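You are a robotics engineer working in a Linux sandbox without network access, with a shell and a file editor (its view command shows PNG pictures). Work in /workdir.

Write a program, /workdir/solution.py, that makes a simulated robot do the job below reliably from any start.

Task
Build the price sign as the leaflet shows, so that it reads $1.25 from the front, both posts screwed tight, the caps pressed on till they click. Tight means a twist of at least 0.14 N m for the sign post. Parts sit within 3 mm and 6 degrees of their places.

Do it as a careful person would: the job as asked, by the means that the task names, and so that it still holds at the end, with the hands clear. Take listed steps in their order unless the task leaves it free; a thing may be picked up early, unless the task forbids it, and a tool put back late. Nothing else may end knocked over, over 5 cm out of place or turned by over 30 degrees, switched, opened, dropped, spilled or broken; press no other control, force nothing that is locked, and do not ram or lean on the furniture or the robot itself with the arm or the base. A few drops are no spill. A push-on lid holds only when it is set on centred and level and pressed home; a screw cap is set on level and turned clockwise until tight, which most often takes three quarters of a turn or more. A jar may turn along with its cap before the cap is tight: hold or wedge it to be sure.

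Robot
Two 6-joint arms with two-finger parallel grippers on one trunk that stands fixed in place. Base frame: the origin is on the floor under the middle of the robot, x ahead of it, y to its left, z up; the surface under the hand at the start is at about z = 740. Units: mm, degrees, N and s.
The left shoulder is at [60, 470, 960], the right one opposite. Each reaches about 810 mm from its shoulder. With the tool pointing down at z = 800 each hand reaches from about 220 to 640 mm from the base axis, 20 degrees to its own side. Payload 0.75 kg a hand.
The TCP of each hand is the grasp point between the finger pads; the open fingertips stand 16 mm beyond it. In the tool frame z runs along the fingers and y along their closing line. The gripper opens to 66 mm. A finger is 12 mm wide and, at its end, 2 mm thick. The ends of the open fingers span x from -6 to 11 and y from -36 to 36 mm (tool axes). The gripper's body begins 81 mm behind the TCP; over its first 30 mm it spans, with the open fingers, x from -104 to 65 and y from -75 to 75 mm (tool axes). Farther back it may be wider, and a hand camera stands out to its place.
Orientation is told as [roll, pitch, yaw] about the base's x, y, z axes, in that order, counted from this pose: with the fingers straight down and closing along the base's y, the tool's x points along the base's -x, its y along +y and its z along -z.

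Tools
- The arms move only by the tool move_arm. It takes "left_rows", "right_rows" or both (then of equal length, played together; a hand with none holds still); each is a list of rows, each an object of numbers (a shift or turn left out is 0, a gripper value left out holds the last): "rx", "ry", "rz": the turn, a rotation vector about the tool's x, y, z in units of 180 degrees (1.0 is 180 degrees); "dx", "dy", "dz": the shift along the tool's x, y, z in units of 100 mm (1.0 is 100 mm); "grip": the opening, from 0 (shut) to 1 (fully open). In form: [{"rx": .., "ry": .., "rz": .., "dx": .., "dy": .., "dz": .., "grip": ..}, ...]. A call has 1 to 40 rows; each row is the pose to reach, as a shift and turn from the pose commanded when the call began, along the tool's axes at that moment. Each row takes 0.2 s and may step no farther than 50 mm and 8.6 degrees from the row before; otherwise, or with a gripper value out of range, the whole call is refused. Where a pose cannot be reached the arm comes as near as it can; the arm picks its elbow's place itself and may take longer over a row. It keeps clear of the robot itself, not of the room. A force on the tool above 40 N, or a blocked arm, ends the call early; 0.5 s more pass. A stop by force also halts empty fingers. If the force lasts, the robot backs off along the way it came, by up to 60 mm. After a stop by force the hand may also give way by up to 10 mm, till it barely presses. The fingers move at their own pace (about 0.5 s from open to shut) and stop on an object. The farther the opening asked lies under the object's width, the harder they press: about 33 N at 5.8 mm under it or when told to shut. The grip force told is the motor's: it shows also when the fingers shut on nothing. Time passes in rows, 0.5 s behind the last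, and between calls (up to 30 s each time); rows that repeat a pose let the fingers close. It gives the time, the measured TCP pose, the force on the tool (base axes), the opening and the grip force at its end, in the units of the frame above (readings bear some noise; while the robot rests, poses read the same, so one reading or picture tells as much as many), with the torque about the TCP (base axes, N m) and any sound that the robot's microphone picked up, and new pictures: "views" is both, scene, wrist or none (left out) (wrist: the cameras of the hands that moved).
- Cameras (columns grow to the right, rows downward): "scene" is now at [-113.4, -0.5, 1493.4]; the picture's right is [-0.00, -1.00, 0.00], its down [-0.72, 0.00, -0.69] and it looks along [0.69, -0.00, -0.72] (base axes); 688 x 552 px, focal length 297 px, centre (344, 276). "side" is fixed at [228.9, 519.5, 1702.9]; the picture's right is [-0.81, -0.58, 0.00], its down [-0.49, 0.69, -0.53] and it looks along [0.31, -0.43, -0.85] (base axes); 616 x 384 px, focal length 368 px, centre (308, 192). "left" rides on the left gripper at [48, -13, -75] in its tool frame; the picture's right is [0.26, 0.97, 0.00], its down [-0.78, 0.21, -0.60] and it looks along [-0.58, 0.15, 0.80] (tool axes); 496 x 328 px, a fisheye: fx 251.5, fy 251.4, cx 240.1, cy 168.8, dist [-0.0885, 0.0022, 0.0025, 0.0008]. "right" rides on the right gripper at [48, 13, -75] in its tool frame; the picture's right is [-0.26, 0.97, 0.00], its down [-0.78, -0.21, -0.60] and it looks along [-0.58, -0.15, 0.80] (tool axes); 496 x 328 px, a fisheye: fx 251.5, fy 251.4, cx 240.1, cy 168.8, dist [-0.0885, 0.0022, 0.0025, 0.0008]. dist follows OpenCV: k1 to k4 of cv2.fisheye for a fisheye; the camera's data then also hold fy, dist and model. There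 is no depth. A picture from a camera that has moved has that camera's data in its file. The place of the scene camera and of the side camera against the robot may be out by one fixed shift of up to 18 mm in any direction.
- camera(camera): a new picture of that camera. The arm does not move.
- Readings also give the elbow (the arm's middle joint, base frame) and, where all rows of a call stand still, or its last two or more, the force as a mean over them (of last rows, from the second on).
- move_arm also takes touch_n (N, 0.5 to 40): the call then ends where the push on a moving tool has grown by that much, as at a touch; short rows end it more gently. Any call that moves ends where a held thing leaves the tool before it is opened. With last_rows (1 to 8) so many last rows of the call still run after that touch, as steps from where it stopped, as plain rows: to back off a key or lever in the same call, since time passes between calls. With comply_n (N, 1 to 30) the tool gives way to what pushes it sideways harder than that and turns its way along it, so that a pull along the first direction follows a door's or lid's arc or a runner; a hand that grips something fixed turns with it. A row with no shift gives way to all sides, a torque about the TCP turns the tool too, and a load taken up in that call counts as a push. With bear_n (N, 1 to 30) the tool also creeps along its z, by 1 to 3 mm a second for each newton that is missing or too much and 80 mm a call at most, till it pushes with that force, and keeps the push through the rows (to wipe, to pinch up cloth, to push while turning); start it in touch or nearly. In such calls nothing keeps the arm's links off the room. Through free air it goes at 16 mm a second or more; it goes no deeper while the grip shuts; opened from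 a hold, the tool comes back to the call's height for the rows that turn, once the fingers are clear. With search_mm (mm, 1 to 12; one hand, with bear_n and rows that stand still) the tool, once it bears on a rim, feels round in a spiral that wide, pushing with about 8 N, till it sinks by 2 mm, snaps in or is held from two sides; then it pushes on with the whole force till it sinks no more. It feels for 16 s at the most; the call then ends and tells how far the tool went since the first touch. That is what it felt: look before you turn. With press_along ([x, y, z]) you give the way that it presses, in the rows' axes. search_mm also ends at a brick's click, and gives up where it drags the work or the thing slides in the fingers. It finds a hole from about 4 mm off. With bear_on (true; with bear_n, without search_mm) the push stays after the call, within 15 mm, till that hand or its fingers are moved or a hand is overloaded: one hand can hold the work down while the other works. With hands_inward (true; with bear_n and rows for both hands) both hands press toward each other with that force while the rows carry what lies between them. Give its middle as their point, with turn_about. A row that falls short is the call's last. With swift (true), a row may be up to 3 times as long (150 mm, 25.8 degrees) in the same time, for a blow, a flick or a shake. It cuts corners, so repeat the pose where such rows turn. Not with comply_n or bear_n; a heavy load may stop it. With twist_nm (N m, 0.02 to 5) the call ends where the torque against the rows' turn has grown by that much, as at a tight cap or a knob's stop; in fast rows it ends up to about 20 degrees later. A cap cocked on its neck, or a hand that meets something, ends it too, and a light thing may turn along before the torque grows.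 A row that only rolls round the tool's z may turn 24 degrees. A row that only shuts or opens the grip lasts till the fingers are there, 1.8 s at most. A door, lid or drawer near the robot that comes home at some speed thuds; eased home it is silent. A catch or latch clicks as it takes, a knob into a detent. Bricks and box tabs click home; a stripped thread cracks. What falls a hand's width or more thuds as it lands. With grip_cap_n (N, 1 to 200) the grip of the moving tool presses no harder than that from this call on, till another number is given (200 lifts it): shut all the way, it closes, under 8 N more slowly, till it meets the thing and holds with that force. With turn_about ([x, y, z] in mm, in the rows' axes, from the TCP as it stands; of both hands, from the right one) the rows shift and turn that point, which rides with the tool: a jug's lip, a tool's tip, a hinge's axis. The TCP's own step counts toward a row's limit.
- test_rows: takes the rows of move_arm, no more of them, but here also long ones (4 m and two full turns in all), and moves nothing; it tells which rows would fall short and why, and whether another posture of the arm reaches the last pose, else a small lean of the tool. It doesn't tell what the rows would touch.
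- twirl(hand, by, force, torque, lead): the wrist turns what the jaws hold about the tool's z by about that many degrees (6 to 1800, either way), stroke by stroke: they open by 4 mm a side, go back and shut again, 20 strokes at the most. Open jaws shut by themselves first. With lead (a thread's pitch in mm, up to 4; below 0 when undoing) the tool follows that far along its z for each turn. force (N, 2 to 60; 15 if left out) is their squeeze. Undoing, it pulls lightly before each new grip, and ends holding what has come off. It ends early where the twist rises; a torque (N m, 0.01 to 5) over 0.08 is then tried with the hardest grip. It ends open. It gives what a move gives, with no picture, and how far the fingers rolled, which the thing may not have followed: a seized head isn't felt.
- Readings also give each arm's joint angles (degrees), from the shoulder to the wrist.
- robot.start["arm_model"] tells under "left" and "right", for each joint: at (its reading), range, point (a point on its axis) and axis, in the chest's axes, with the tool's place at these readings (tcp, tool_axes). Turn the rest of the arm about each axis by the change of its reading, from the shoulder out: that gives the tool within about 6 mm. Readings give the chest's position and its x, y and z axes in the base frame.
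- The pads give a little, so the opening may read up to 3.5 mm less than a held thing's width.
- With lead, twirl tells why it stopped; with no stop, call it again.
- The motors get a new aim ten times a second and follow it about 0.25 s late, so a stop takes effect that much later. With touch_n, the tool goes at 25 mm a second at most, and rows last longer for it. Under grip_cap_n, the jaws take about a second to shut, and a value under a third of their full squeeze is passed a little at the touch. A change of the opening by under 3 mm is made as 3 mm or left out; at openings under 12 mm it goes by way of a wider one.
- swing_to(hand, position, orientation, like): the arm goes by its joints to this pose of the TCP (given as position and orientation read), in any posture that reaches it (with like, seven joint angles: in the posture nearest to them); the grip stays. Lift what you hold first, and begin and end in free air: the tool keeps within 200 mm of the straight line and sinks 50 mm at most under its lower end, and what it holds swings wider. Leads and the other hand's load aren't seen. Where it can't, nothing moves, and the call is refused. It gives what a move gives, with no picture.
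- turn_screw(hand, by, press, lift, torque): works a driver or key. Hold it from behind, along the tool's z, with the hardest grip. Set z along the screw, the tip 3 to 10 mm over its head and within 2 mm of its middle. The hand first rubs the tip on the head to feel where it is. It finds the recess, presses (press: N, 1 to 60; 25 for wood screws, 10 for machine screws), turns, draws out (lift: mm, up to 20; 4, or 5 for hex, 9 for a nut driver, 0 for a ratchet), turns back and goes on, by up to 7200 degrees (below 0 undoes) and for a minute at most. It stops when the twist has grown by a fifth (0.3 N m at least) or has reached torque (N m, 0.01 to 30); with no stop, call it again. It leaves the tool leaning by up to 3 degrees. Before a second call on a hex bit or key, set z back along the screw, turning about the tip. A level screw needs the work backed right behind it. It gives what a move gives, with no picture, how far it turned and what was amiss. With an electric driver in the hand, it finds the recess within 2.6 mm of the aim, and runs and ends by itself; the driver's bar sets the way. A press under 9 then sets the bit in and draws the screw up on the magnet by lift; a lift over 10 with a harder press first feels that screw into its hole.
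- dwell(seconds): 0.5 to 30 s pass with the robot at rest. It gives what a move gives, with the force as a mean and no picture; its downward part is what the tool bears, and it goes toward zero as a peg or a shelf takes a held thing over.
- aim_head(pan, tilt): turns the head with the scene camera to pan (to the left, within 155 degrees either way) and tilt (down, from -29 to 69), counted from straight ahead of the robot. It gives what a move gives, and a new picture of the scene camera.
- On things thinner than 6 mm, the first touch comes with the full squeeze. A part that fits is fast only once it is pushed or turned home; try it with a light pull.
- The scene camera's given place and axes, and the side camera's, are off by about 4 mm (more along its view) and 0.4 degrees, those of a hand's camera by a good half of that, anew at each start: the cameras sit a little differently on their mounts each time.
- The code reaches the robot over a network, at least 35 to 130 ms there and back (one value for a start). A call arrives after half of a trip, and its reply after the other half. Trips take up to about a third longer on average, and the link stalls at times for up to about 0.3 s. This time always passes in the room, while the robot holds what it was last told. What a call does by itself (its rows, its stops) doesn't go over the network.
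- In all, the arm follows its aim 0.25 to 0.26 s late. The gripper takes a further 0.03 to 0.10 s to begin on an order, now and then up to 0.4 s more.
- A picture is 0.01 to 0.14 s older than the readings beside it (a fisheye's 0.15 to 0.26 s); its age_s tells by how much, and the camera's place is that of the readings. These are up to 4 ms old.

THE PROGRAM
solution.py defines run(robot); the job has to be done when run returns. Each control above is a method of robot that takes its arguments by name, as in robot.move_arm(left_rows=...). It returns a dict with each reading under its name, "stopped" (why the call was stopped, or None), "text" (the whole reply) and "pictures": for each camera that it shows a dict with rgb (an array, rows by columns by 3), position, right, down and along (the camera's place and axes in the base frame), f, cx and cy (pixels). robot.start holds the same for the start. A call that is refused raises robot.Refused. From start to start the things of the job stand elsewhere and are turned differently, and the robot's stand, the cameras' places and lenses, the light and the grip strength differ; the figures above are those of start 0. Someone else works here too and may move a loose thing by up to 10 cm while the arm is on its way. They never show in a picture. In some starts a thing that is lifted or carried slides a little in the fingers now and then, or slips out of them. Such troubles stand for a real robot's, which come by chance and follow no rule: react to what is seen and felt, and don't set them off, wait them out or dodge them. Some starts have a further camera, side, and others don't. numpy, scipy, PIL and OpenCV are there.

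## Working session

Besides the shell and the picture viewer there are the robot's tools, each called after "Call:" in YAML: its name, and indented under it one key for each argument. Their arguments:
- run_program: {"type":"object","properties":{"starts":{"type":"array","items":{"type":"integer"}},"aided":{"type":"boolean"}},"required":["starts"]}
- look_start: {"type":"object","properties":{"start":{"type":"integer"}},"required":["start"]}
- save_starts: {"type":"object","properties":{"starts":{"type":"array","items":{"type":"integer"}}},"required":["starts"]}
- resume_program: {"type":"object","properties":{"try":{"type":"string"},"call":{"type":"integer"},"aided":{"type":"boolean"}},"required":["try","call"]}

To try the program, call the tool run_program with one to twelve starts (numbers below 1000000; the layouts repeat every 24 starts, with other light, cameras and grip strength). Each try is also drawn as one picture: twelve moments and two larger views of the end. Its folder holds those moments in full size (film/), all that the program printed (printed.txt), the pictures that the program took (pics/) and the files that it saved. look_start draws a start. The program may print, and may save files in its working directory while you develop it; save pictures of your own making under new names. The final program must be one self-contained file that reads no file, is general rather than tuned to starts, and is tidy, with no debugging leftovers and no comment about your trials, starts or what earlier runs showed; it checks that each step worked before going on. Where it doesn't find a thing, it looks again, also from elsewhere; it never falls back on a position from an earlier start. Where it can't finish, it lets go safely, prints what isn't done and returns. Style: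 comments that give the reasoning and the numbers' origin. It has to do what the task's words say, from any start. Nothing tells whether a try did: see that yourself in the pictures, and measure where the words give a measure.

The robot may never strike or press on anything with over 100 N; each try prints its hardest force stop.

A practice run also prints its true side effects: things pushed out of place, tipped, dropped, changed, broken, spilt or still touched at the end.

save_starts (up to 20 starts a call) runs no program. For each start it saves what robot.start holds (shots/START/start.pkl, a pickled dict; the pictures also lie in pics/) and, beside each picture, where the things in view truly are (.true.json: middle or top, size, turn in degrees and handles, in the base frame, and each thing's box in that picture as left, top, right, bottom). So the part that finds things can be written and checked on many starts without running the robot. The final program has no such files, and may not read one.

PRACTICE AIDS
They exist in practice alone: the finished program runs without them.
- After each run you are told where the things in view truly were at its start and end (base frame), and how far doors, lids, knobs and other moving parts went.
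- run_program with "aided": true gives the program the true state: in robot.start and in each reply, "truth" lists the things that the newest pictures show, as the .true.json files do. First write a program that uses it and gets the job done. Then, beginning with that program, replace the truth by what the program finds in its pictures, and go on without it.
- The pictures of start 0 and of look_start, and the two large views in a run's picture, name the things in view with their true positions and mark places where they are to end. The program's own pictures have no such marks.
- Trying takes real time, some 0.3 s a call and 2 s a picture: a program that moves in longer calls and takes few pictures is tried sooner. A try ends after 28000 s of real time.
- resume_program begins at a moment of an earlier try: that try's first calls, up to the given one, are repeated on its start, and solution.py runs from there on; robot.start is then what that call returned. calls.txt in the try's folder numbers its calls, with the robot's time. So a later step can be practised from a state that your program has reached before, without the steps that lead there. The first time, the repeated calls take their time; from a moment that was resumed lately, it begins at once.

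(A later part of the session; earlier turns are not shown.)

Call:
run_program:
  starts: [24,25,27,30,32,34,36,38,41,42,45,47]
  aided: true

```text
start 24: the program ran to its end; ended at 1303 s after 905 calls; force stops 2, the hardest at 43 N; side effects: sign foot is still touched; picture: runs/016_start24/film.png
truly, at the start (base frame, mm): sign base middle [586.0, 107.0, 755.0], turned -66.0 degrees; tile rail middle [343.0, 66.0, 750.0], turned 88.0 degrees; five tile middle [588.0, -112.0, 780.0], turned -90.0 degrees; dollar tile middle [588.0, -216.0, 780.0], turned -90.0 degrees; point tile middle [588.0, -268.0, 780.0], turned -90.0 degrees; two tile middle [653.0, -138.0, 812.0], turned -90.0 degrees; one tile middle [653.0, -242.0, 812.0], turned -90.0 degrees; grooved rail middle [499.0, -236.0, 751.0], turned -95.0 degrees; red header card middle [660.0, 370.0, 786.0], turned -90.0 degrees; white foot card middle [616.0, 370.0, 767.0], turned -90.0 degrees; sign post middle [408.0, 303.0, 813.0], turned 87.0 degrees; sign post middle [424.0, 236.0, 813.0], turned 82.0 degrees; post cap middle [432.0, 460.0, 751.0], turned 56.0 degrees; post cap middle [532.0, 443.0, 751.0], turned -45.0 degrees; three tile middle [588.0, -164.0, 780.0], turned -90.0 degrees
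truly, at the end (base frame, mm): sign base middle [366.0, 146.0, 755.0], turned -21.0 degrees; tile rail middle [368.0, 153.0, 806.0], turned 159.0 degrees; five tile middle [437.0, 127.0, 838.0], turned -21.0 degrees; dollar tile middle [299.0, 179.0, 838.0], turned -21.0 degrees; point tile middle [369.0, 152.0, 838.0], turned -21.0 degrees; two tile middle [399.0, 141.0, 838.0], turned -21.0 degrees; one tile middle [338.0, 164.0, 838.0], turned -20.0 degrees; grooved rail middle [369.0, 154.0, 880.0], turned 159.0 degrees; red header card middle [369.0, 155.0, 921.0], turned -21.0 degrees; white foot card middle [347.0, 105.0, 796.0], turned -21.0 degrees; sign post middle [264.0, 193.0, 829.0], turned -138.0 degrees; sign post middle [474.0, 113.0, 829.0], turned -158.0 degrees; post cap middle [474.0, 113.0, 903.0], turned 35.0 degrees; post cap middle [264.0, 193.0, 903.0], turned -88.0 degrees; three tile middle [588.0, -164.0, 780.0], turned -90.0 degrees; divider middle [513.0, -465.0, 773.0], turned 0.0 degrees
t=1303.4 the right cap: the cap is not where it was; EXC TimeUp()

start 25: the program ran to its end; ended at 1108 s after 739 calls; force stops 0; side effects: sign cap is still touched; picture: runs/016_start25/film.png
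truly, at the start (base frame, mm): sign base middle [616.0, 59.0, 755.0], turned -105.0 degrees; tile rail middle [317.0, -144.0, 750.0], turned 94.0 degrees; five tile middle [588.0, -162.0, 780.0], turned -90.0 degrees; dollar tile middle [588.0, -266.0, 780.0], turned -90.0 degrees; point tile middle [588.0, -318.0, 780.0], turned -90.0 degrees; two tile middle [653.0, -188.0, 812.0], turned -90.0 degrees; one tile middle [653.0, -292.0, 812.0], turned -90.0 degrees; grooved rail middle [432.0, -286.0, 751.0], turned -101.0 degrees; red header card middle [660.0, 320.0, 786.0], turned -90.0 degrees; white foot card middle [616.0, 320.0, 767.0], turned -90.0 degrees; sign post middle [493.0, 161.0, 813.0], turned 108.0 degrees; sign post middle [374.0, 307.0, 813.0], turned 69.0 degrees; post cap middle [406.0, 364.0, 751.0], turned 60.0 degrees; post cap middle [468.0, 394.0, 751.0], turned 18.0 degrees; divider middle [513.0, -635.0, 773.0], turned 0.0 degrees; divider middle [513.0, -595.0, 773.0], turned 0.0 degrees
truly, at the end (base frame, mm): sign base middle [338.0, 127.0, 755.0], turned -26.0 degrees; tile rail middle [341.0, 134.0, 806.0], turned -26.0 degrees; five tile middle [407.0, 102.0, 838.0], turned -26.0 degrees; dollar tile middle [274.0, 167.0, 838.0], turned -26.0 degrees; point tile middle [340.0, 134.0, 838.0], turned -26.0 degrees; two tile middle [370.0, 120.0, 838.0], turned -26.0 degrees; one tile middle [311.0, 149.0, 838.0], turned -25.0 degrees; grooved rail middle [341.0, 134.0, 880.0], turned 154.0 degrees; red header card middle [660.0, 320.0, 786.0], turned -90.0 degrees; white foot card middle [616.0, 320.0, 767.0], turned -90.0 degrees; sign post middle [240.0, 183.0, 829.0], turned -120.0 degrees; sign post middle [442.0,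 85.0, 829.0], turned -144.0 degrees; post cap middle [404.0, 364.0, 877.0], turned 60.0 degrees; post cap middle [468.0, 394.0, 751.0], turned 18.0 degrees; divider middle [513.0, -515.0, 773.0], turned 0.0 degrees; divider middle [513.0, -555.0, 773.0], turned 0.0 degrees
t=1108.3 tightening the left post: the post does not get tight; the tile '$': the left arm was stopped on its way; the tile '$': the left arm was stopped on its way; the right cap: the cap is not where it was; the right cap: the cap is not where it was; the right cap: the cap is not where it was; FAILED the right cap; while clearing the hands: the cap is not where it was

start 27: the program ran to its end; ended at 1083 s after 754 calls; force stops 0; side effects: sign cap is still touched; picture: runs/016_start27/film.png
truly, at the start (base frame, mm): sign base middle [571.0, 64.0, 755.0], turned 73.0 degrees; tile rail middle [338.0, -89.0, 750.0], turned 103.0 degrees; five tile middle [588.0, -162.0, 780.0], turned -90.0 degrees; dollar tile middle [588.0, -266.0, 780.0], turned -90.0 degrees; point tile middle [588.0, -318.0, 780.0], turned -90.0 degrees; two tile middle [653.0, -188.0, 812.0], turned -90.0 degrees; one tile middle [653.0, -292.0, 812.0], turned -90.0 degrees; grooved rail middle [435.0, -165.0, 751.0], turned -88.0 degrees; red header card middle [660.0, 320.0, 786.0], turned -90.0 degrees; white foot card middle [616.0, 320.0, 767.0], turned -90.0 degrees; sign post middle [580.0, 288.0, 813.0], turned 58.0 degrees; sign post middle [577.0, 350.0, 813.0], turned 68.0 degrees; post cap middle [466.0, 349.0, 751.0], turned -140.0 degrees; post cap middle [542.0, 495.0, 751.0], turned 93.0 degrees; divider middle [513.0, -635.0, 773.0], turned 0.0 degrees; divider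 middle [513.0, -595.0, 773.0], turned 0.0 degrees
truly, at the end (base frame, mm): sign base middle [362.0, 144.0, 755.0], turned -29.0 degrees; tile rail middle [365.0, 151.0, 806.0], turned 151.0 degrees; five tile middle [430.0, 115.0, 838.0], turned -29.0 degrees; dollar tile middle [300.0, 186.0, 838.0], turned -28.0 degrees; point tile middle [365.0, 151.0, 838.0], turned -29.0 degrees; two tile middle [394.0, 135.0, 838.0], turned -29.0 degrees; one tile middle [336.0, 167.0, 838.0], turned -28.0 degrees; grooved rail middle [366.0, 151.0, 880.0], turned 151.0 degrees; red header card middle [660.0, 320.0, 786.0], turned -90.0 degrees; white foot card middle [616.0, 320.0, 767.0], turned -90.0 degrees; sign post middle [464.0, 97.0, 829.0], turned 125.0 degrees; sign post middle [268.0, 204.0, 829.0], turned 179.0 degrees; post cap middle [472.0, 347.0, 887.0], turned -141.0 degrees; post cap middle [542.0, 495.0, 751.0], turned 93.0 degrees; divider middle [513.0, -515.0, 773.0], turned 0.0 degrees; divider middle [513.0, -555.0, 773.0], turned 0.0 degrees
t=1083.2 tightening the right post: the post does not get tight; the tile rail: the right arm was stopped: stopped in row 8 (right hand): the held thing le; the right cap: the cap is not where it was; the right cap: the cap is not where it was; the right cap: the cap is not where it was; FAILED the right cap; while clearing the hands: the cap is not where it was

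start 30: the program ran to its end; ended at 990 s after 698 calls; force stops 1, the hardest at 41 N; side effects: sign cap is still touched; picture: runs/016_start30/film.png
truly, at the start (base frame, mm): sign base middle [402.0, 177.0, 755.0], turned -27.0 degrees; tile rail middle [375.0, -10.0, 750.0], turned -9.0 degrees; five tile middle [588.0, -62.0, 780.0], turned -90.0 degrees; dollar tile middle [588.0, -166.0, 780.0], turned -90.0 degrees; point tile middle [588.0, -218.0, 780.0], turned -90.0 degrees; two tile middle [653.0, -88.0, 812.0], turned -90.0 degrees; one tile middle [653.0, -192.0, 812.0], turned -90.0 degrees; grooved rail middle [636.0, 137.0, 751.0], turned -88.0 degrees; red header card middle [660.0, 420.0, 786.0], turned -90.0 degrees; white foot card middle [616.0, 420.0, 767.0], turned -90.0 degrees; sign post middle [558.0, 341.0, 813.0], turned 103.0 degrees; sign post middle [460.0, 410.0, 813.0], turned 124.0 degrees; post cap middle [360.0, 371.0, 751.0], turned 77.0 degrees; post cap middle [482.0, 539.0, 751.0], turned 49.0 degrees; divider middle [513.0, -535.0, 773.0], turned 0.0 degrees; divider middle [513.0, -495.0, 773.0], turned 0.0 degrees
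truly, at the end (base frame, mm): sign base middle [367.0, 150.0, 755.0], turned -27.0 degrees; tile rail middle [370.0, 156.0, 806.0], turned -27.0 degrees; five tile middle [436.0, 122.0, 838.0], turned -27.0 degrees; dollar tile middle [304.0, 189.0, 838.0], turned -27.0 degrees; point tile middle [370.0, 156.0, 838.0], turned -28.0 degrees; two tile middle [399.0, 141.0, 838.0], turned -27.0 degrees; one tile middle [341.0, 171.0, 838.0], turned -27.0 degrees; grooved rail middle [636.0, 137.0, 751.0], turned -88.0 degrees; red header card middle [660.0, 420.0, 786.0], turned -90.0 degrees; white foot card middle [616.0, 420.0, 767.0], turned -90.0 degrees; sign post middle [471.0, 106.0, 829.0], turned -141.0 degrees; sign post middle [271.0, 207.0, 829.0], turned -125.0 degrees; post cap middle [471.0, 106.0, 903.0], turned 84.0 degrees; post cap middle [486.0, 542.0, 878.0], turned 52.0 degrees; divider middle [513.0, -415.0, 773.0], turned 0.0 degrees; divider middle [513.0, -455.0, 773.0], turned 0.0 degrees
t=990.0 tightening the right post: the post does not get tight; bringing the grooved rail within reach: the grooved rail cannot be moved from where it is; bringing the grooved rail within reach: the grooved rail cannot be moved from where it is; bringing the grooved rail within reach: the grooved rail cannot be moved from where it is; FAILED bringing the grooved rail within reach; the grooved rail: the grooved rail cannot be moved from where it is; the grooved rail: the grooved rail cannot be moved from where it is; the grooved rail: the grooved rail cannot be moved from where it is; FAILED the grooved rail; the right cap: the cap is not where it was; the left cap: the cap is not where it was; the left cap: the cap is not where it was; the left cap: the cap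 is not where it was; FAILED the left cap; while clearing the hands: the cap is not where it was

start 32: the program ran to its end; ended at 1268 s after 873 calls; force stops 0; side effects: sign cap is still touched; picture: runs/016_start32/film.png
truly, at the start (base frame, mm): sign base middle [476.0, 70.0, 755.0], turned 166.0 degrees; tile rail middle [377.0, -228.0, 750.0], turned -104.0 degrees; five tile middle [588.0, -162.0, 780.0], turned -90.0 degrees; dollar tile middle [588.0, -266.0, 780.0], turned -90.0 degrees; point tile middle [588.0, -318.0, 780.0], turned -90.0 degrees; two tile middle [653.0, -188.0, 812.0], turned -90.0 degrees; one tile middle [653.0, -292.0, 812.0], turned -90.0 degrees; grooved rail middle [456.0, -73.0, 751.0], turned 0.0 degrees; red header card middle [660.0, 320.0, 786.0], turned -90.0 degrees; white foot card middle [616.0, 320.0, 767.0], turned -90.0 degrees; sign post middle [567.0, 294.0, 813.0], turned 112.0 degrees; sign post middle [503.0, 254.0, 813.0], turned 79.0 degrees; post cap middle [374.0, 243.0, 751.0], turned 81.0 degrees; post cap middle [450.0, 463.0, 751.0], turned 124.0 degrees; three tile middle [588.0, -214.0, 780.0], turned -90.0 degrees; seven tile middle [653.0, -240.0, 812.0], turned -90.0 degrees
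truly, at the end (base frame, mm): sign base middle [347.0, 144.0, 755.0], turned -30.0 degrees; tile rail middle [350.0, 150.0, 806.0], turned -30.0 degrees; five tile middle [414.0, 113.0, 838.0], turned -31.0 degrees; dollar tile middle [286.0, 187.0, 838.0], turned -30.0 degrees; point tile middle [350.0, 150.0, 838.0], turned -30.0 degrees; two tile middle [378.0, 134.0, 838.0], turned -30.0 degrees; one tile middle [321.0, 167.0, 838.0], turned -30.0 degrees; grooved rail middle [351.0, 151.0, 880.0], turned -30.0 degrees; red header card middle [660.0, 320.0, 786.0], turned -90.0 degrees; white foot card middle [616.0, 320.0, 767.0], turned -90.0 degrees; sign post middle [254.0, 207.0, 829.0], turned -112.0 degrees; sign post middle [447.0, 94.0, 829.0], turned -135.0 degrees; post cap middle [376.0, 241.0, 872.0], turned 81.0 degrees; post cap middle [450.0, 463.0, 751.0], turned 124.0 degrees; divider middle [513.0, -515.0, 773.0], turned 0.0 degrees; divider middle [513.0, -555.0, 773.0], turned 0.0 degrees
t=1267.6 bringing the base within reach: the base is not where it was; tightening the right post: the post does not get tight; the tile '2': the tile is not where it was; the tile '2': no grip on the tile suits; the tile '2': no grip on the tile suits; FAILED the tile '2'; the right cap: the cap is not where it was; the right cap: the cap is not where it was; the right cap: the cap is not where it was; FAILED the right cap; while clearing the hands: the cap is not where it was

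start 34: the program ran to its end; ended at 1301 s after 1043 calls; force stops 3, the hardest at 46 N; side effects: sign cap is still touched; picture: runs/016_start34/film.png
truly, at the start (base frame, mm): sign base middle [427.0, 147.0, 755.0], turned 3.0 degrees; tile rail middle [381.0, -97.0, 750.0], turned 134.0 degrees; five tile middle [588.0, -112.0, 780.0], turned -90.0 degrees; dollar tile middle [588.0, -216.0, 780.0], turned -90.0 degrees; point tile middle [588.0, -268.0, 780.0], turned -90.0 degrees; two tile middle [653.0, -138.0, 812.0], turned -90.0 degrees; one tile middle [653.0, -242.0, 812.0], turned -90.0 degrees; grooved rail middle [512.0, -204.0, 751.0], turned -92.0 degrees; red header card middle [660.0, 370.0, 786.0], turned -90.0 degrees; white foot card middle [616.0, 370.0, 767.0], turned -90.0 degrees; sign post middle [427.0, 318.0, 813.0], turned 126.0 degrees; sign post middle [350.0, 290.0, 813.0], turned 97.0 degrees; post cap middle [471.0, 385.0, 751.0], turned 94.0 degrees; post cap middle [443.0, 469.0, 751.0], turned 173.0 degrees; divider middle [513.0, -585.0, 773.0], turned 0.0 degrees; divider middle [513.0, -545.0, 773.0], turned 0.0 degrees
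truly, at the end (base frame, mm): sign base middle [356.0, 120.0, 755.0], turned -11.0 degrees; tile rail middle [357.0, 127.0, 806.0], turned 169.0 degrees; five tile middle [430.0, 112.0, 838.0], turned -11.0 degrees; dollar tile middle [284.0, 141.0, 838.0], turned -11.0 degrees; point tile middle [357.0, 126.0, 838.0], turned -11.0 degrees; two tile middle [389.0, 120.0, 838.0], turned -11.0 degrees; one tile middle [324.0, 133.0, 838.0], turned -11.0 degrees; grooved rail middle [357.0, 127.0, 880.0], turned 169.0 degrees; red header card middle [660.0, 370.0, 786.0], turned -90.0 degrees; white foot card middle [616.0, 370.0, 767.0], turned -90.0 degrees; sign post middle [247.0, 150.0, 829.0], turned -109.0 degrees; sign post middle [467.0, 105.0, 829.0], turned -112.0 degrees; post cap middle [467.0, 105.0, 903.0], turned 58.0 degrees; post cap middle [259.0, 143.0, 922.0], turned 113.0 degrees
t=1300.7 the grooved rail: the grooved rail does not go in; the right cap: the cap does not click on; the right cap: the cap does not click on; the right cap: the cap does not click on; FAILED the right cap; EXC TimeUp()

start 36: the program ran to its end; ended at 1178 s after 808 calls; force stops 0; side effects: sign cap is still touched; picture: runs/016_start36/film.png
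truly, at the start (base frame, mm): sign base middle [457.0, 70.0, 755.0], turned 177.0 degrees; tile rail middle [419.0, -272.0, 750.0], turned -64.0 degrees; five tile middle [588.0, -162.0, 780.0], turned -90.0 degrees; dollar tile middle [588.0, -266.0, 780.0], turned -90.0 degrees; point tile middle [588.0, -318.0, 780.0], turned -90.0 degrees; two tile middle [653.0, -188.0, 812.0], turned -90.0 degrees; one tile middle [653.0, -292.0, 812.0], turned -90.0 degrees; grooved rail middle [534.0, -259.0, 751.0], turned -86.0 degrees; red header card middle [660.0, 320.0, 786.0], turned -90.0 degrees; white foot card middle [616.0, 320.0, 767.0], turned -90.0 degrees; sign post middle [394.0, 259.0, 813.0], turned 57.0 degrees; sign post middle [559.0, 235.0, 813.0], turned 89.0 degrees; post cap middle [379.0, 376.0, 751.0], turned 83.0 degrees; post cap middle [463.0, 457.0, 751.0], turned 114.0 degrees; divider middle [513.0, -635.0, 773.0], turned 0.0 degrees; divider middle [513.0, -595.0, 773.0], turned 0.0 degrees
truly, at the end (base frame, mm): sign base middle [344.0, 151.0, 755.0], turned -40.0 degrees; tile rail middle [348.0, 158.0, 806.0], turned 140.0 degrees; five tile middle [405.0, 111.0, 838.0], turned -40.0 degrees; dollar tile middle [291.0, 205.0, 838.0], turned -40.0 degrees; point tile middle [348.0, 158.0, 838.0], turned -39.0 degrees; two tile middle [374.0, 137.0, 838.0], turned -40.0 degrees; one tile middle [323.0, 179.0, 838.0], turned -40.0 degrees; grooved rail middle [349.0, 157.0, 880.0], turned 140.0 degrees; red header card middle [660.0, 320.0, 786.0], turned -90.0 degrees; white foot card middle [616.0, 320.0, 767.0], turned -90.0 degrees; sign post middle [435.0, 86.0, 829.0], turned -177.0 degrees; sign post middle [262.0, 229.0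, 829.0], turned -134.0 degrees; post cap middle [388.0, 373.0, 882.0], turned 84.0 degrees; post cap middle [463.0, 457.0, 751.0], turned 114.0 degrees; divider middle [513.0, -515.0, 773.0], turned 0.0 degrees; divider middle [513.0, -555.0, 773.0], turned 0.0 degrees
t=1178.0 bringing the base within reach: the base is not where it was; tightening the left post: the post does not get tight; the right cap: the cap is not where it was; the right cap: the cap is not where it was; the right cap: the cap is not where it was; FAILED the right cap; while clearing the hands: the cap is not where it was

start 38: the program ran to its end; ended at 1301 s after 932 calls; force stops 4, the hardest at 47 N; side effects: sign header is still touched; picture: runs/016_start38/film.png
truly, at the start (base frame, mm): sign base middle [511.0, 88.0, 755.0], turned -9.0 degrees; tile rail middle [284.0, -102.0, 750.0], turned 95.0 degrees; five tile middle [588.0, -112.0, 780.0], turned -90.0 degrees; dollar tile middle [588.0, -216.0, 780.0], turned -90.0 degrees; point tile middle [588.0, -268.0, 780.0], turned -90.0 degrees; two tile middle [653.0, -138.0, 812.0], turned -90.0 degrees; one tile middle [653.0, -242.0, 812.0], turned -90.0 degrees; grooved rail middle [410.0, -192.0, 751.0], turned 66.0 degrees; red header card middle [660.0, 370.0, 786.0], turned -90.0 degrees; white foot card middle [616.0, 370.0, 767.0], turned -90.0 degrees; sign post middle [394.0, 253.0, 813.0], turned 88.0 degrees; sign post middle [463.0, 279.0, 813.0], turned 101.0 degrees; post cap middle [402.0, 379.0, 751.0], turned 94.0 degrees; post cap middle [388.0, 463.0, 751.0], turned -23.0 degrees; divider middle [513.0, -585.0, 773.0], turned 0.0 degrees; divider middle [513.0, -545.0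, 773.0], turned 0.0 degrees
truly, at the end (base frame, mm): sign base middle [367.0, 134.0, 755.0], turned -8.0 degrees; tile rail middle [368.0, 141.0, 806.0], turned 172.0 degrees; five tile middle [441.0, 131.0, 838.0], turned -8.0 degrees; dollar tile middle [294.0, 151.0, 838.0], turned -8.0 degrees; point tile middle [367.0, 141.0, 838.0], turned -7.0 degrees; two tile middle [401.0, 136.0, 838.0], turned -8.0 degrees; one tile middle [336.0, 146.0, 838.0], turned -8.0 degrees; grooved rail middle [368.0, 141.0, 880.0], turned 172.0 degrees; red header card middle [366.0, 136.0, 932.0], turned -8.0 degrees; white foot card middle [616.0, 370.0, 767.0], turned -90.0 degrees; sign post middle [479.0, 126.0, 829.0], turned -121.0 degrees; sign post middle [257.0, 158.0, 829.0], turned -142.0 degrees; post cap middle [479.0, 126.0, 903.0], turned 64.0 degrees; post cap middle [258.0, 158.0, 903.0], turned -41.0 degrees; three tile middle [588.0, -164.0, 780.0], turned -90.0 degrees
t=1300.8 tightening the right post: the post does not get tight; the right cap: the cap does not click on; the right cap: the cap does not click on; the right cap: the cap does not click on; FAILED the right cap; the header card: the header card is not where it was; EXC TimeUp()

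start 41: the program ran to its end; ended at 1107 s after 761 calls; force stops 1, the hardest at 41 N; side effects: sign cap is still touched; picture: runs/016_start41/film.png
truly, at the start (base frame, mm): sign base middle [465.0, 43.0, 755.0], turned -77.0 degrees; tile rail middle [525.0, -290.0, 750.0], turned -79.0 degrees; five tile middle [588.0, -162.0, 780.0], turned -90.0 degrees; dollar tile middle [588.0, -266.0, 780.0], turned -90.0 degrees; point tile middle [588.0, -318.0, 780.0], turned -90.0 degrees; two tile middle [653.0, -188.0, 812.0], turned -90.0 degrees; one tile middle [653.0, -292.0, 812.0], turned -90.0 degrees; grooved rail middle [383.0, -227.0, 751.0], turned -57.0 degrees; red header card middle [660.0, 320.0, 786.0], turned -90.0 degrees; white foot card middle [616.0, 320.0, 767.0], turned -90.0 degrees; sign post middle [544.0, 294.0, 813.0], turned 121.0 degrees; sign post middle [538.0, 225.0, 813.0], turned 111.0 degrees; post cap middle [416.0, 313.0, 751.0], turned -178.0 degrees; post cap middle [505.0, 379.0, 751.0], turned -143.0 degrees; divider middle [513.0, -635.0, 773.0], turned 0.0 degrees; divider middle [513.0, -595.0, 773.0], turned 0.0 degrees
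truly, at the end (base frame, mm): sign base middle [344.0, 125.0, 755.0], turned -47.0 degrees; tile rail middle [349.0, 129.0, 806.0], turned 133.0 degrees; five tile middle [400.0, 75.0, 838.0], turned -47.0 degrees; dollar tile middle [298.0, 183.0, 838.0], turned -47.0 degrees; point tile middle [588.0, -318.0, 780.0], turned -90.0 degrees; two tile middle [371.0, 105.0, 838.0], turned -47.0 degrees; one tile middle [326.0, 153.0, 838.0], turned -47.0 degrees; grooved rail middle [349.0, 129.0, 880.0], turned 133.0 degrees; red header card middle [660.0, 320.0, 786.0], turned -90.0 degrees; white foot card middle [616.0, 320.0, 767.0], turned -90.0 degrees; sign post middle [272.0, 211.0, 829.0], turned -97.0 degrees; sign post middle [426.0, 48.0, 829.0], turned 1.0 degrees; post cap middle [263.0, 433.0, 1103.0], turned -149.0 degrees; post cap middle [505.0, 379.0, 751.0], turned -143.0 degrees; divider middle [513.0, -515.0, 773.0], turned 0.0 degrees; divider middle [513.0, -555.0, 773.0], turned 0.0 degrees
t=1107.0 the tile '.': no grip on the point tile suits; the tile '.': no grip on the point tile suits; the tile '.': no grip on the point tile suits; FAILED the tile '.'; the tile '5': the tile does not go in; the right cap: the cap is not where it was; the right cap: the cap is not where it was; the right cap: the cap is not where it was; FAILED the right cap; while clearing the hands: the cap is not where it was

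start 42: the program ran to its end; ended at 987 s after 708 calls; force stops 0; side effects: sign cap is still touched; picture: runs/016_start42/film.png
truly, at the start (base frame, mm): sign base middle [592.0, 65.0, 755.0], turned 113.0 degrees; tile rail middle [485.0, -279.0, 750.0], turned -76.0 degrees; five tile middle [588.0, -162.0, 780.0], turned -90.0 degrees; dollar tile middle [588.0, -266.0, 780.0], turned -90.0 degrees; point tile middle [588.0, -318.0, 780.0], turned -90.0 degrees; two tile middle [653.0, -188.0, 812.0], turned -90.0 degrees; one tile middle [653.0, -292.0, 812.0], turned -90.0 degrees; grooved rail middle [346.0, -134.0, 751.0], turned -106.0 degrees; red header card middle [660.0, 320.0, 786.0], turned -90.0 degrees; white foot card middle [616.0, 320.0, 767.0], turned -90.0 degrees; sign post middle [404.0, 183.0, 813.0], turned 123.0 degrees; sign post middle [417.0, 272.0, 813.0], turned 119.0 degrees; post cap middle [451.0, 354.0, 751.0], turned 106.0 degrees; post cap middle [394.0, 483.0, 751.0], turned -130.0 degrees; divider middle [513.0, -635.0, 773.0], turned 0.0 degrees; divider middle [513.0, -595.0, 773.0], turned 0.0 degrees
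truly, at the end (base frame, mm): sign base middle [365.0, 145.0, 755.0], turned -15.0 degrees; tile rail middle [366.0, 151.0, 806.0], turned -15.0 degrees; five tile middle [438.0, 132.0, 838.0], turned -15.0 degrees; dollar tile middle [295.0, 170.0, 838.0], turned -15.0 degrees; point tile middle [366.0, 151.0, 838.0], turned -14.0 degrees; two tile middle [398.0, 143.0, 838.0], turned -15.0 degrees; one tile middle [334.0, 159.0, 838.0], turned -15.0 degrees; grooved rail middle [367.0, 152.0, 880.0], turned 165.0 degrees; red header card middle [660.0, 320.0, 786.0], turned -90.0 degrees; white foot card middle [616.0, 320.0, 767.0], turned -90.0 degrees; sign post middle [475.0, 123.0, 829.0], turned -81.0 degrees; sign post middle [258.0, 181.0, 829.0], turned -107.0 degrees; post cap middle [455.0, 352.0, 877.0], turned 106.0 degrees; post cap middle [394.0, 483.0, 751.0], turned -130.0 degrees; divider middle [513.0, -515.0, 773.0], turned 0.0 degrees; divider middle [513.0, -555.0, 773.0], turned 0.0 degrees
t=986.5 bringing the base within reach: something is no longer where it was; the right cap: the cap is not where it was; the right cap: the cap is not where it was; the right cap: the cap is not where it was; FAILED the right cap; while clearing the hands: the cap is not where it was

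start 45: the program ran to its end; ended at 1029 s after 702 calls; force stops 1, the hardest at 40 N; side effects: tile point is still touched; picture: runs/016_start45/film.png
truly, at the start (base frame, mm): sign base middle [460.0, 68.0, 755.0], turned -128.0 degrees; tile rail middle [466.0, -277.0, 750.0], turned -94.0 degrees; five tile middle [588.0, -162.0, 780.0], turned -90.0 degrees; dollar tile middle [588.0, -266.0, 780.0], turned -90.0 degrees; point tile middle [588.0, -318.0, 780.0], turned -90.0 degrees; two tile middle [653.0, -188.0, 812.0], turned -90.0 degrees; one tile middle [653.0, -292.0, 812.0], turned -90.0 degrees; grooved rail middle [534.0, -256.0, 751.0], turned -94.0 degrees; red header card middle [660.0, 320.0, 786.0], turned -90.0 degrees; white foot card middle [616.0, 320.0, 767.0], turned -90.0 degrees; sign post middle [444.0, 263.0, 813.0], turned 87.0 degrees; sign post middle [512.0, 345.0, 813.0], turned 72.0 degrees; post cap middle [336.0, 231.0, 751.0], turned 86.0 degrees; post cap middle [392.0, 514.0, 751.0], turned 115.0 degrees; divider middle [513.0, -635.0, 773.0], turned 0.0 degrees; divider middle [513.0, -595.0, 773.0], turned 0.0 degrees
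truly, at the end (base frame, mm): sign base middle [353.0, 166.0, 755.0], turned -30.0 degrees; tile rail middle [357.0, 173.0, 806.0], turned -30.0 degrees; five tile middle [588.0, -162.0, 780.0], turned -90.0 degrees; dollar tile middle [291.0, 209.0, 838.0], turned -30.0 degrees; point tile middle [357.0, -19.0, 798.0], turned -88.0 degrees; two tile middle [653.0, -188.0, 812.0], turned -90.0 degrees; one tile middle [341.0, 180.0, 834.0], turned -18.0 degrees; grooved rail middle [294.0, -10.0, 751.0], turned -90.0 degrees; red header card middle [660.0, 320.0, 786.0], turned -90.0 degrees; white foot card middle [616.0, 320.0, 767.0], turned -90.0 degrees; sign post middle [453.0, 116.0, 829.0], turned -83.0 degrees; sign post middle [260.0, 229.0, 829.0], turned -144.0 degrees; post cap middle [342.0, 241.0, 751.0], turned 82.0 degrees; post cap middle [392.0, 514.0, 751.0], turned 115.0 degrees; three tile middle [588.0, -214.0, 780.0], turned -90.0 degrees; seven tile middle [653.0, -240.0, 812.0], turned -90.0 degrees
t=1029.1 tightening the right post: the post does not get tight; the tile '.': a straight move is out of reach; the tile '.': no grip on the point tile suits; the tile '.': a pose is out of the right arm's reach; FAILED the tile '.'; while clearing the hands: the point tile is not where it was

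start 47: the program ran to its end; ended at 995 s after 686 calls; force stops 0; side effects: sign cap is still touched; picture: runs/016_start47/film.png
truly, at the start (base frame, mm): sign base middle [379.0, 70.0, 755.0], turned -51.0 degrees; tile rail middle [684.0, -351.0, 750.0], turned 7.0 degrees; five tile middle [588.0, -112.0, 780.0], turned -90.0 degrees; dollar tile middle [588.0, -216.0, 780.0], turned -90.0 degrees; point tile middle [588.0, -268.0, 780.0], turned -90.0 degrees; two tile middle [653.0, -138.0, 812.0], turned -90.0 degrees; one tile middle [653.0, -242.0, 812.0], turned -90.0 degrees; grooved rail middle [539.0, -145.0, 751.0], turned 85.0 degrees; red header card middle [660.0, 370.0, 786.0], turned -90.0 degrees; white foot card middle [616.0, 370.0, 767.0], turned -90.0 degrees; sign post middle [483.0, 288.0, 813.0], turned 113.0 degrees; sign post middle [353.0, 301.0, 813.0], turned 59.0 degrees; post cap middle [449.0, 452.0, 751.0], turned 33.0 degrees; post cap middle [577.0, 503.0, 751.0], turned -69.0 degrees; three tile middle [588.0, -164.0, 780.0], turned -90.0 degrees; seven tile middle [653.0, -190.0, 812.0], turned -90.0 degrees
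truly, at the end (base frame, mm): sign base middle [350.0, 134.0, 755.0], turned -44.0 degrees; tile rail middle [354.0, 140.0, 806.0], turned 136.0 degrees; five tile middle [408.0, 89.0, 838.0], turned -44.0 degrees; dollar tile middle [301.0, 191.0, 838.0], turned -44.0 degrees; point tile middle [354.0, 139.0, 838.0], turned -44.0 degrees; two tile middle [378.0, 117.0, 838.0], turned -44.0 degrees; one tile middle [330.0, 162.0, 838.0], turned -43.0 degrees; grooved rail middle [355.0, 139.0, 880.0], turned 136.0 degrees; red header card middle [660.0, 370.0, 786.0], turned -90.0 degrees; white foot card middle [616.0, 370.0, 767.0], turned -90.0 degrees; sign post middle [274.0, 217.0, 829.0], turned -107.0 degrees; sign post middle [436.0, 62.0, 829.0], turned -171.0 degrees; post cap middle [448.0, 452.0, 876.0], turned 33.0 degrees; post cap middle [577.0, 503.0, 751.0], turned -69.0 degrees; divider middle [513.0, -465.0, 773.0], turned 0.0 degrees; divider middle [513.0, -505.0, 773.0], turned 0.0 degrees
t=995.0 the tile rail: the tile rail has slipped out; the right cap: the cap is not where it was; the right cap: the cap is not where it was; the right cap: the cap is not where it was; FAILED the right cap; while clearing the hands: the cap is not where it was
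```

```bash
cd /workdir; for d in runs/016_*; do echo $d $(grep -E "^== " $d/log.txt | tail -2 | tr '\n' ' '); done; du -sh runs
```

```text
runs/016_start24 == the header card #842 t=1200.0 cpu=179 == the foot card #890 t=1264.4 cpu=190
runs/016_start25 == the right cap #711 t=1072.0 cpu=149 == finish #734 t=1098.4
runs/016_start27 == the right cap #724 t=1045.8 cpu=160 == finish #749 t=1073.1
runs/016_start30 == the left cap #669 t=957.0 cpu=168 == finish #694 t=985.1
runs/016_start32 == the right cap #845 t=1230.4 cpu=203 == finish #868 t=1257.5
runs/016_start34 == the right cap #838 t=1074.4 cpu=196 == the left cap #994 t=1232.6 cpu=218
runs/016_start36 == the right cap #778 t=1142.0 cpu=178 == finish #803 t=1167.7
runs/016_start38 == the left cap #789 t=1096.5 cpu=148 == the header card #855 t=1176.1 cpu=155
runs/016_start41 == the right cap #721 t=1038.8 cpu=180 == finish #756 t=1097.1
runs/016_start42 == the right cap #678 t=950.4 cpu=145 == finish #703 t=976.8
runs/016_start45 == the tile '.' #602 t=889.9 cpu=128 == finish #696 t=1017.8
runs/016_start47 == the right cap #657 t=960.4 cpu=155 == finish #681 t=985.2
3.1G	runs
```

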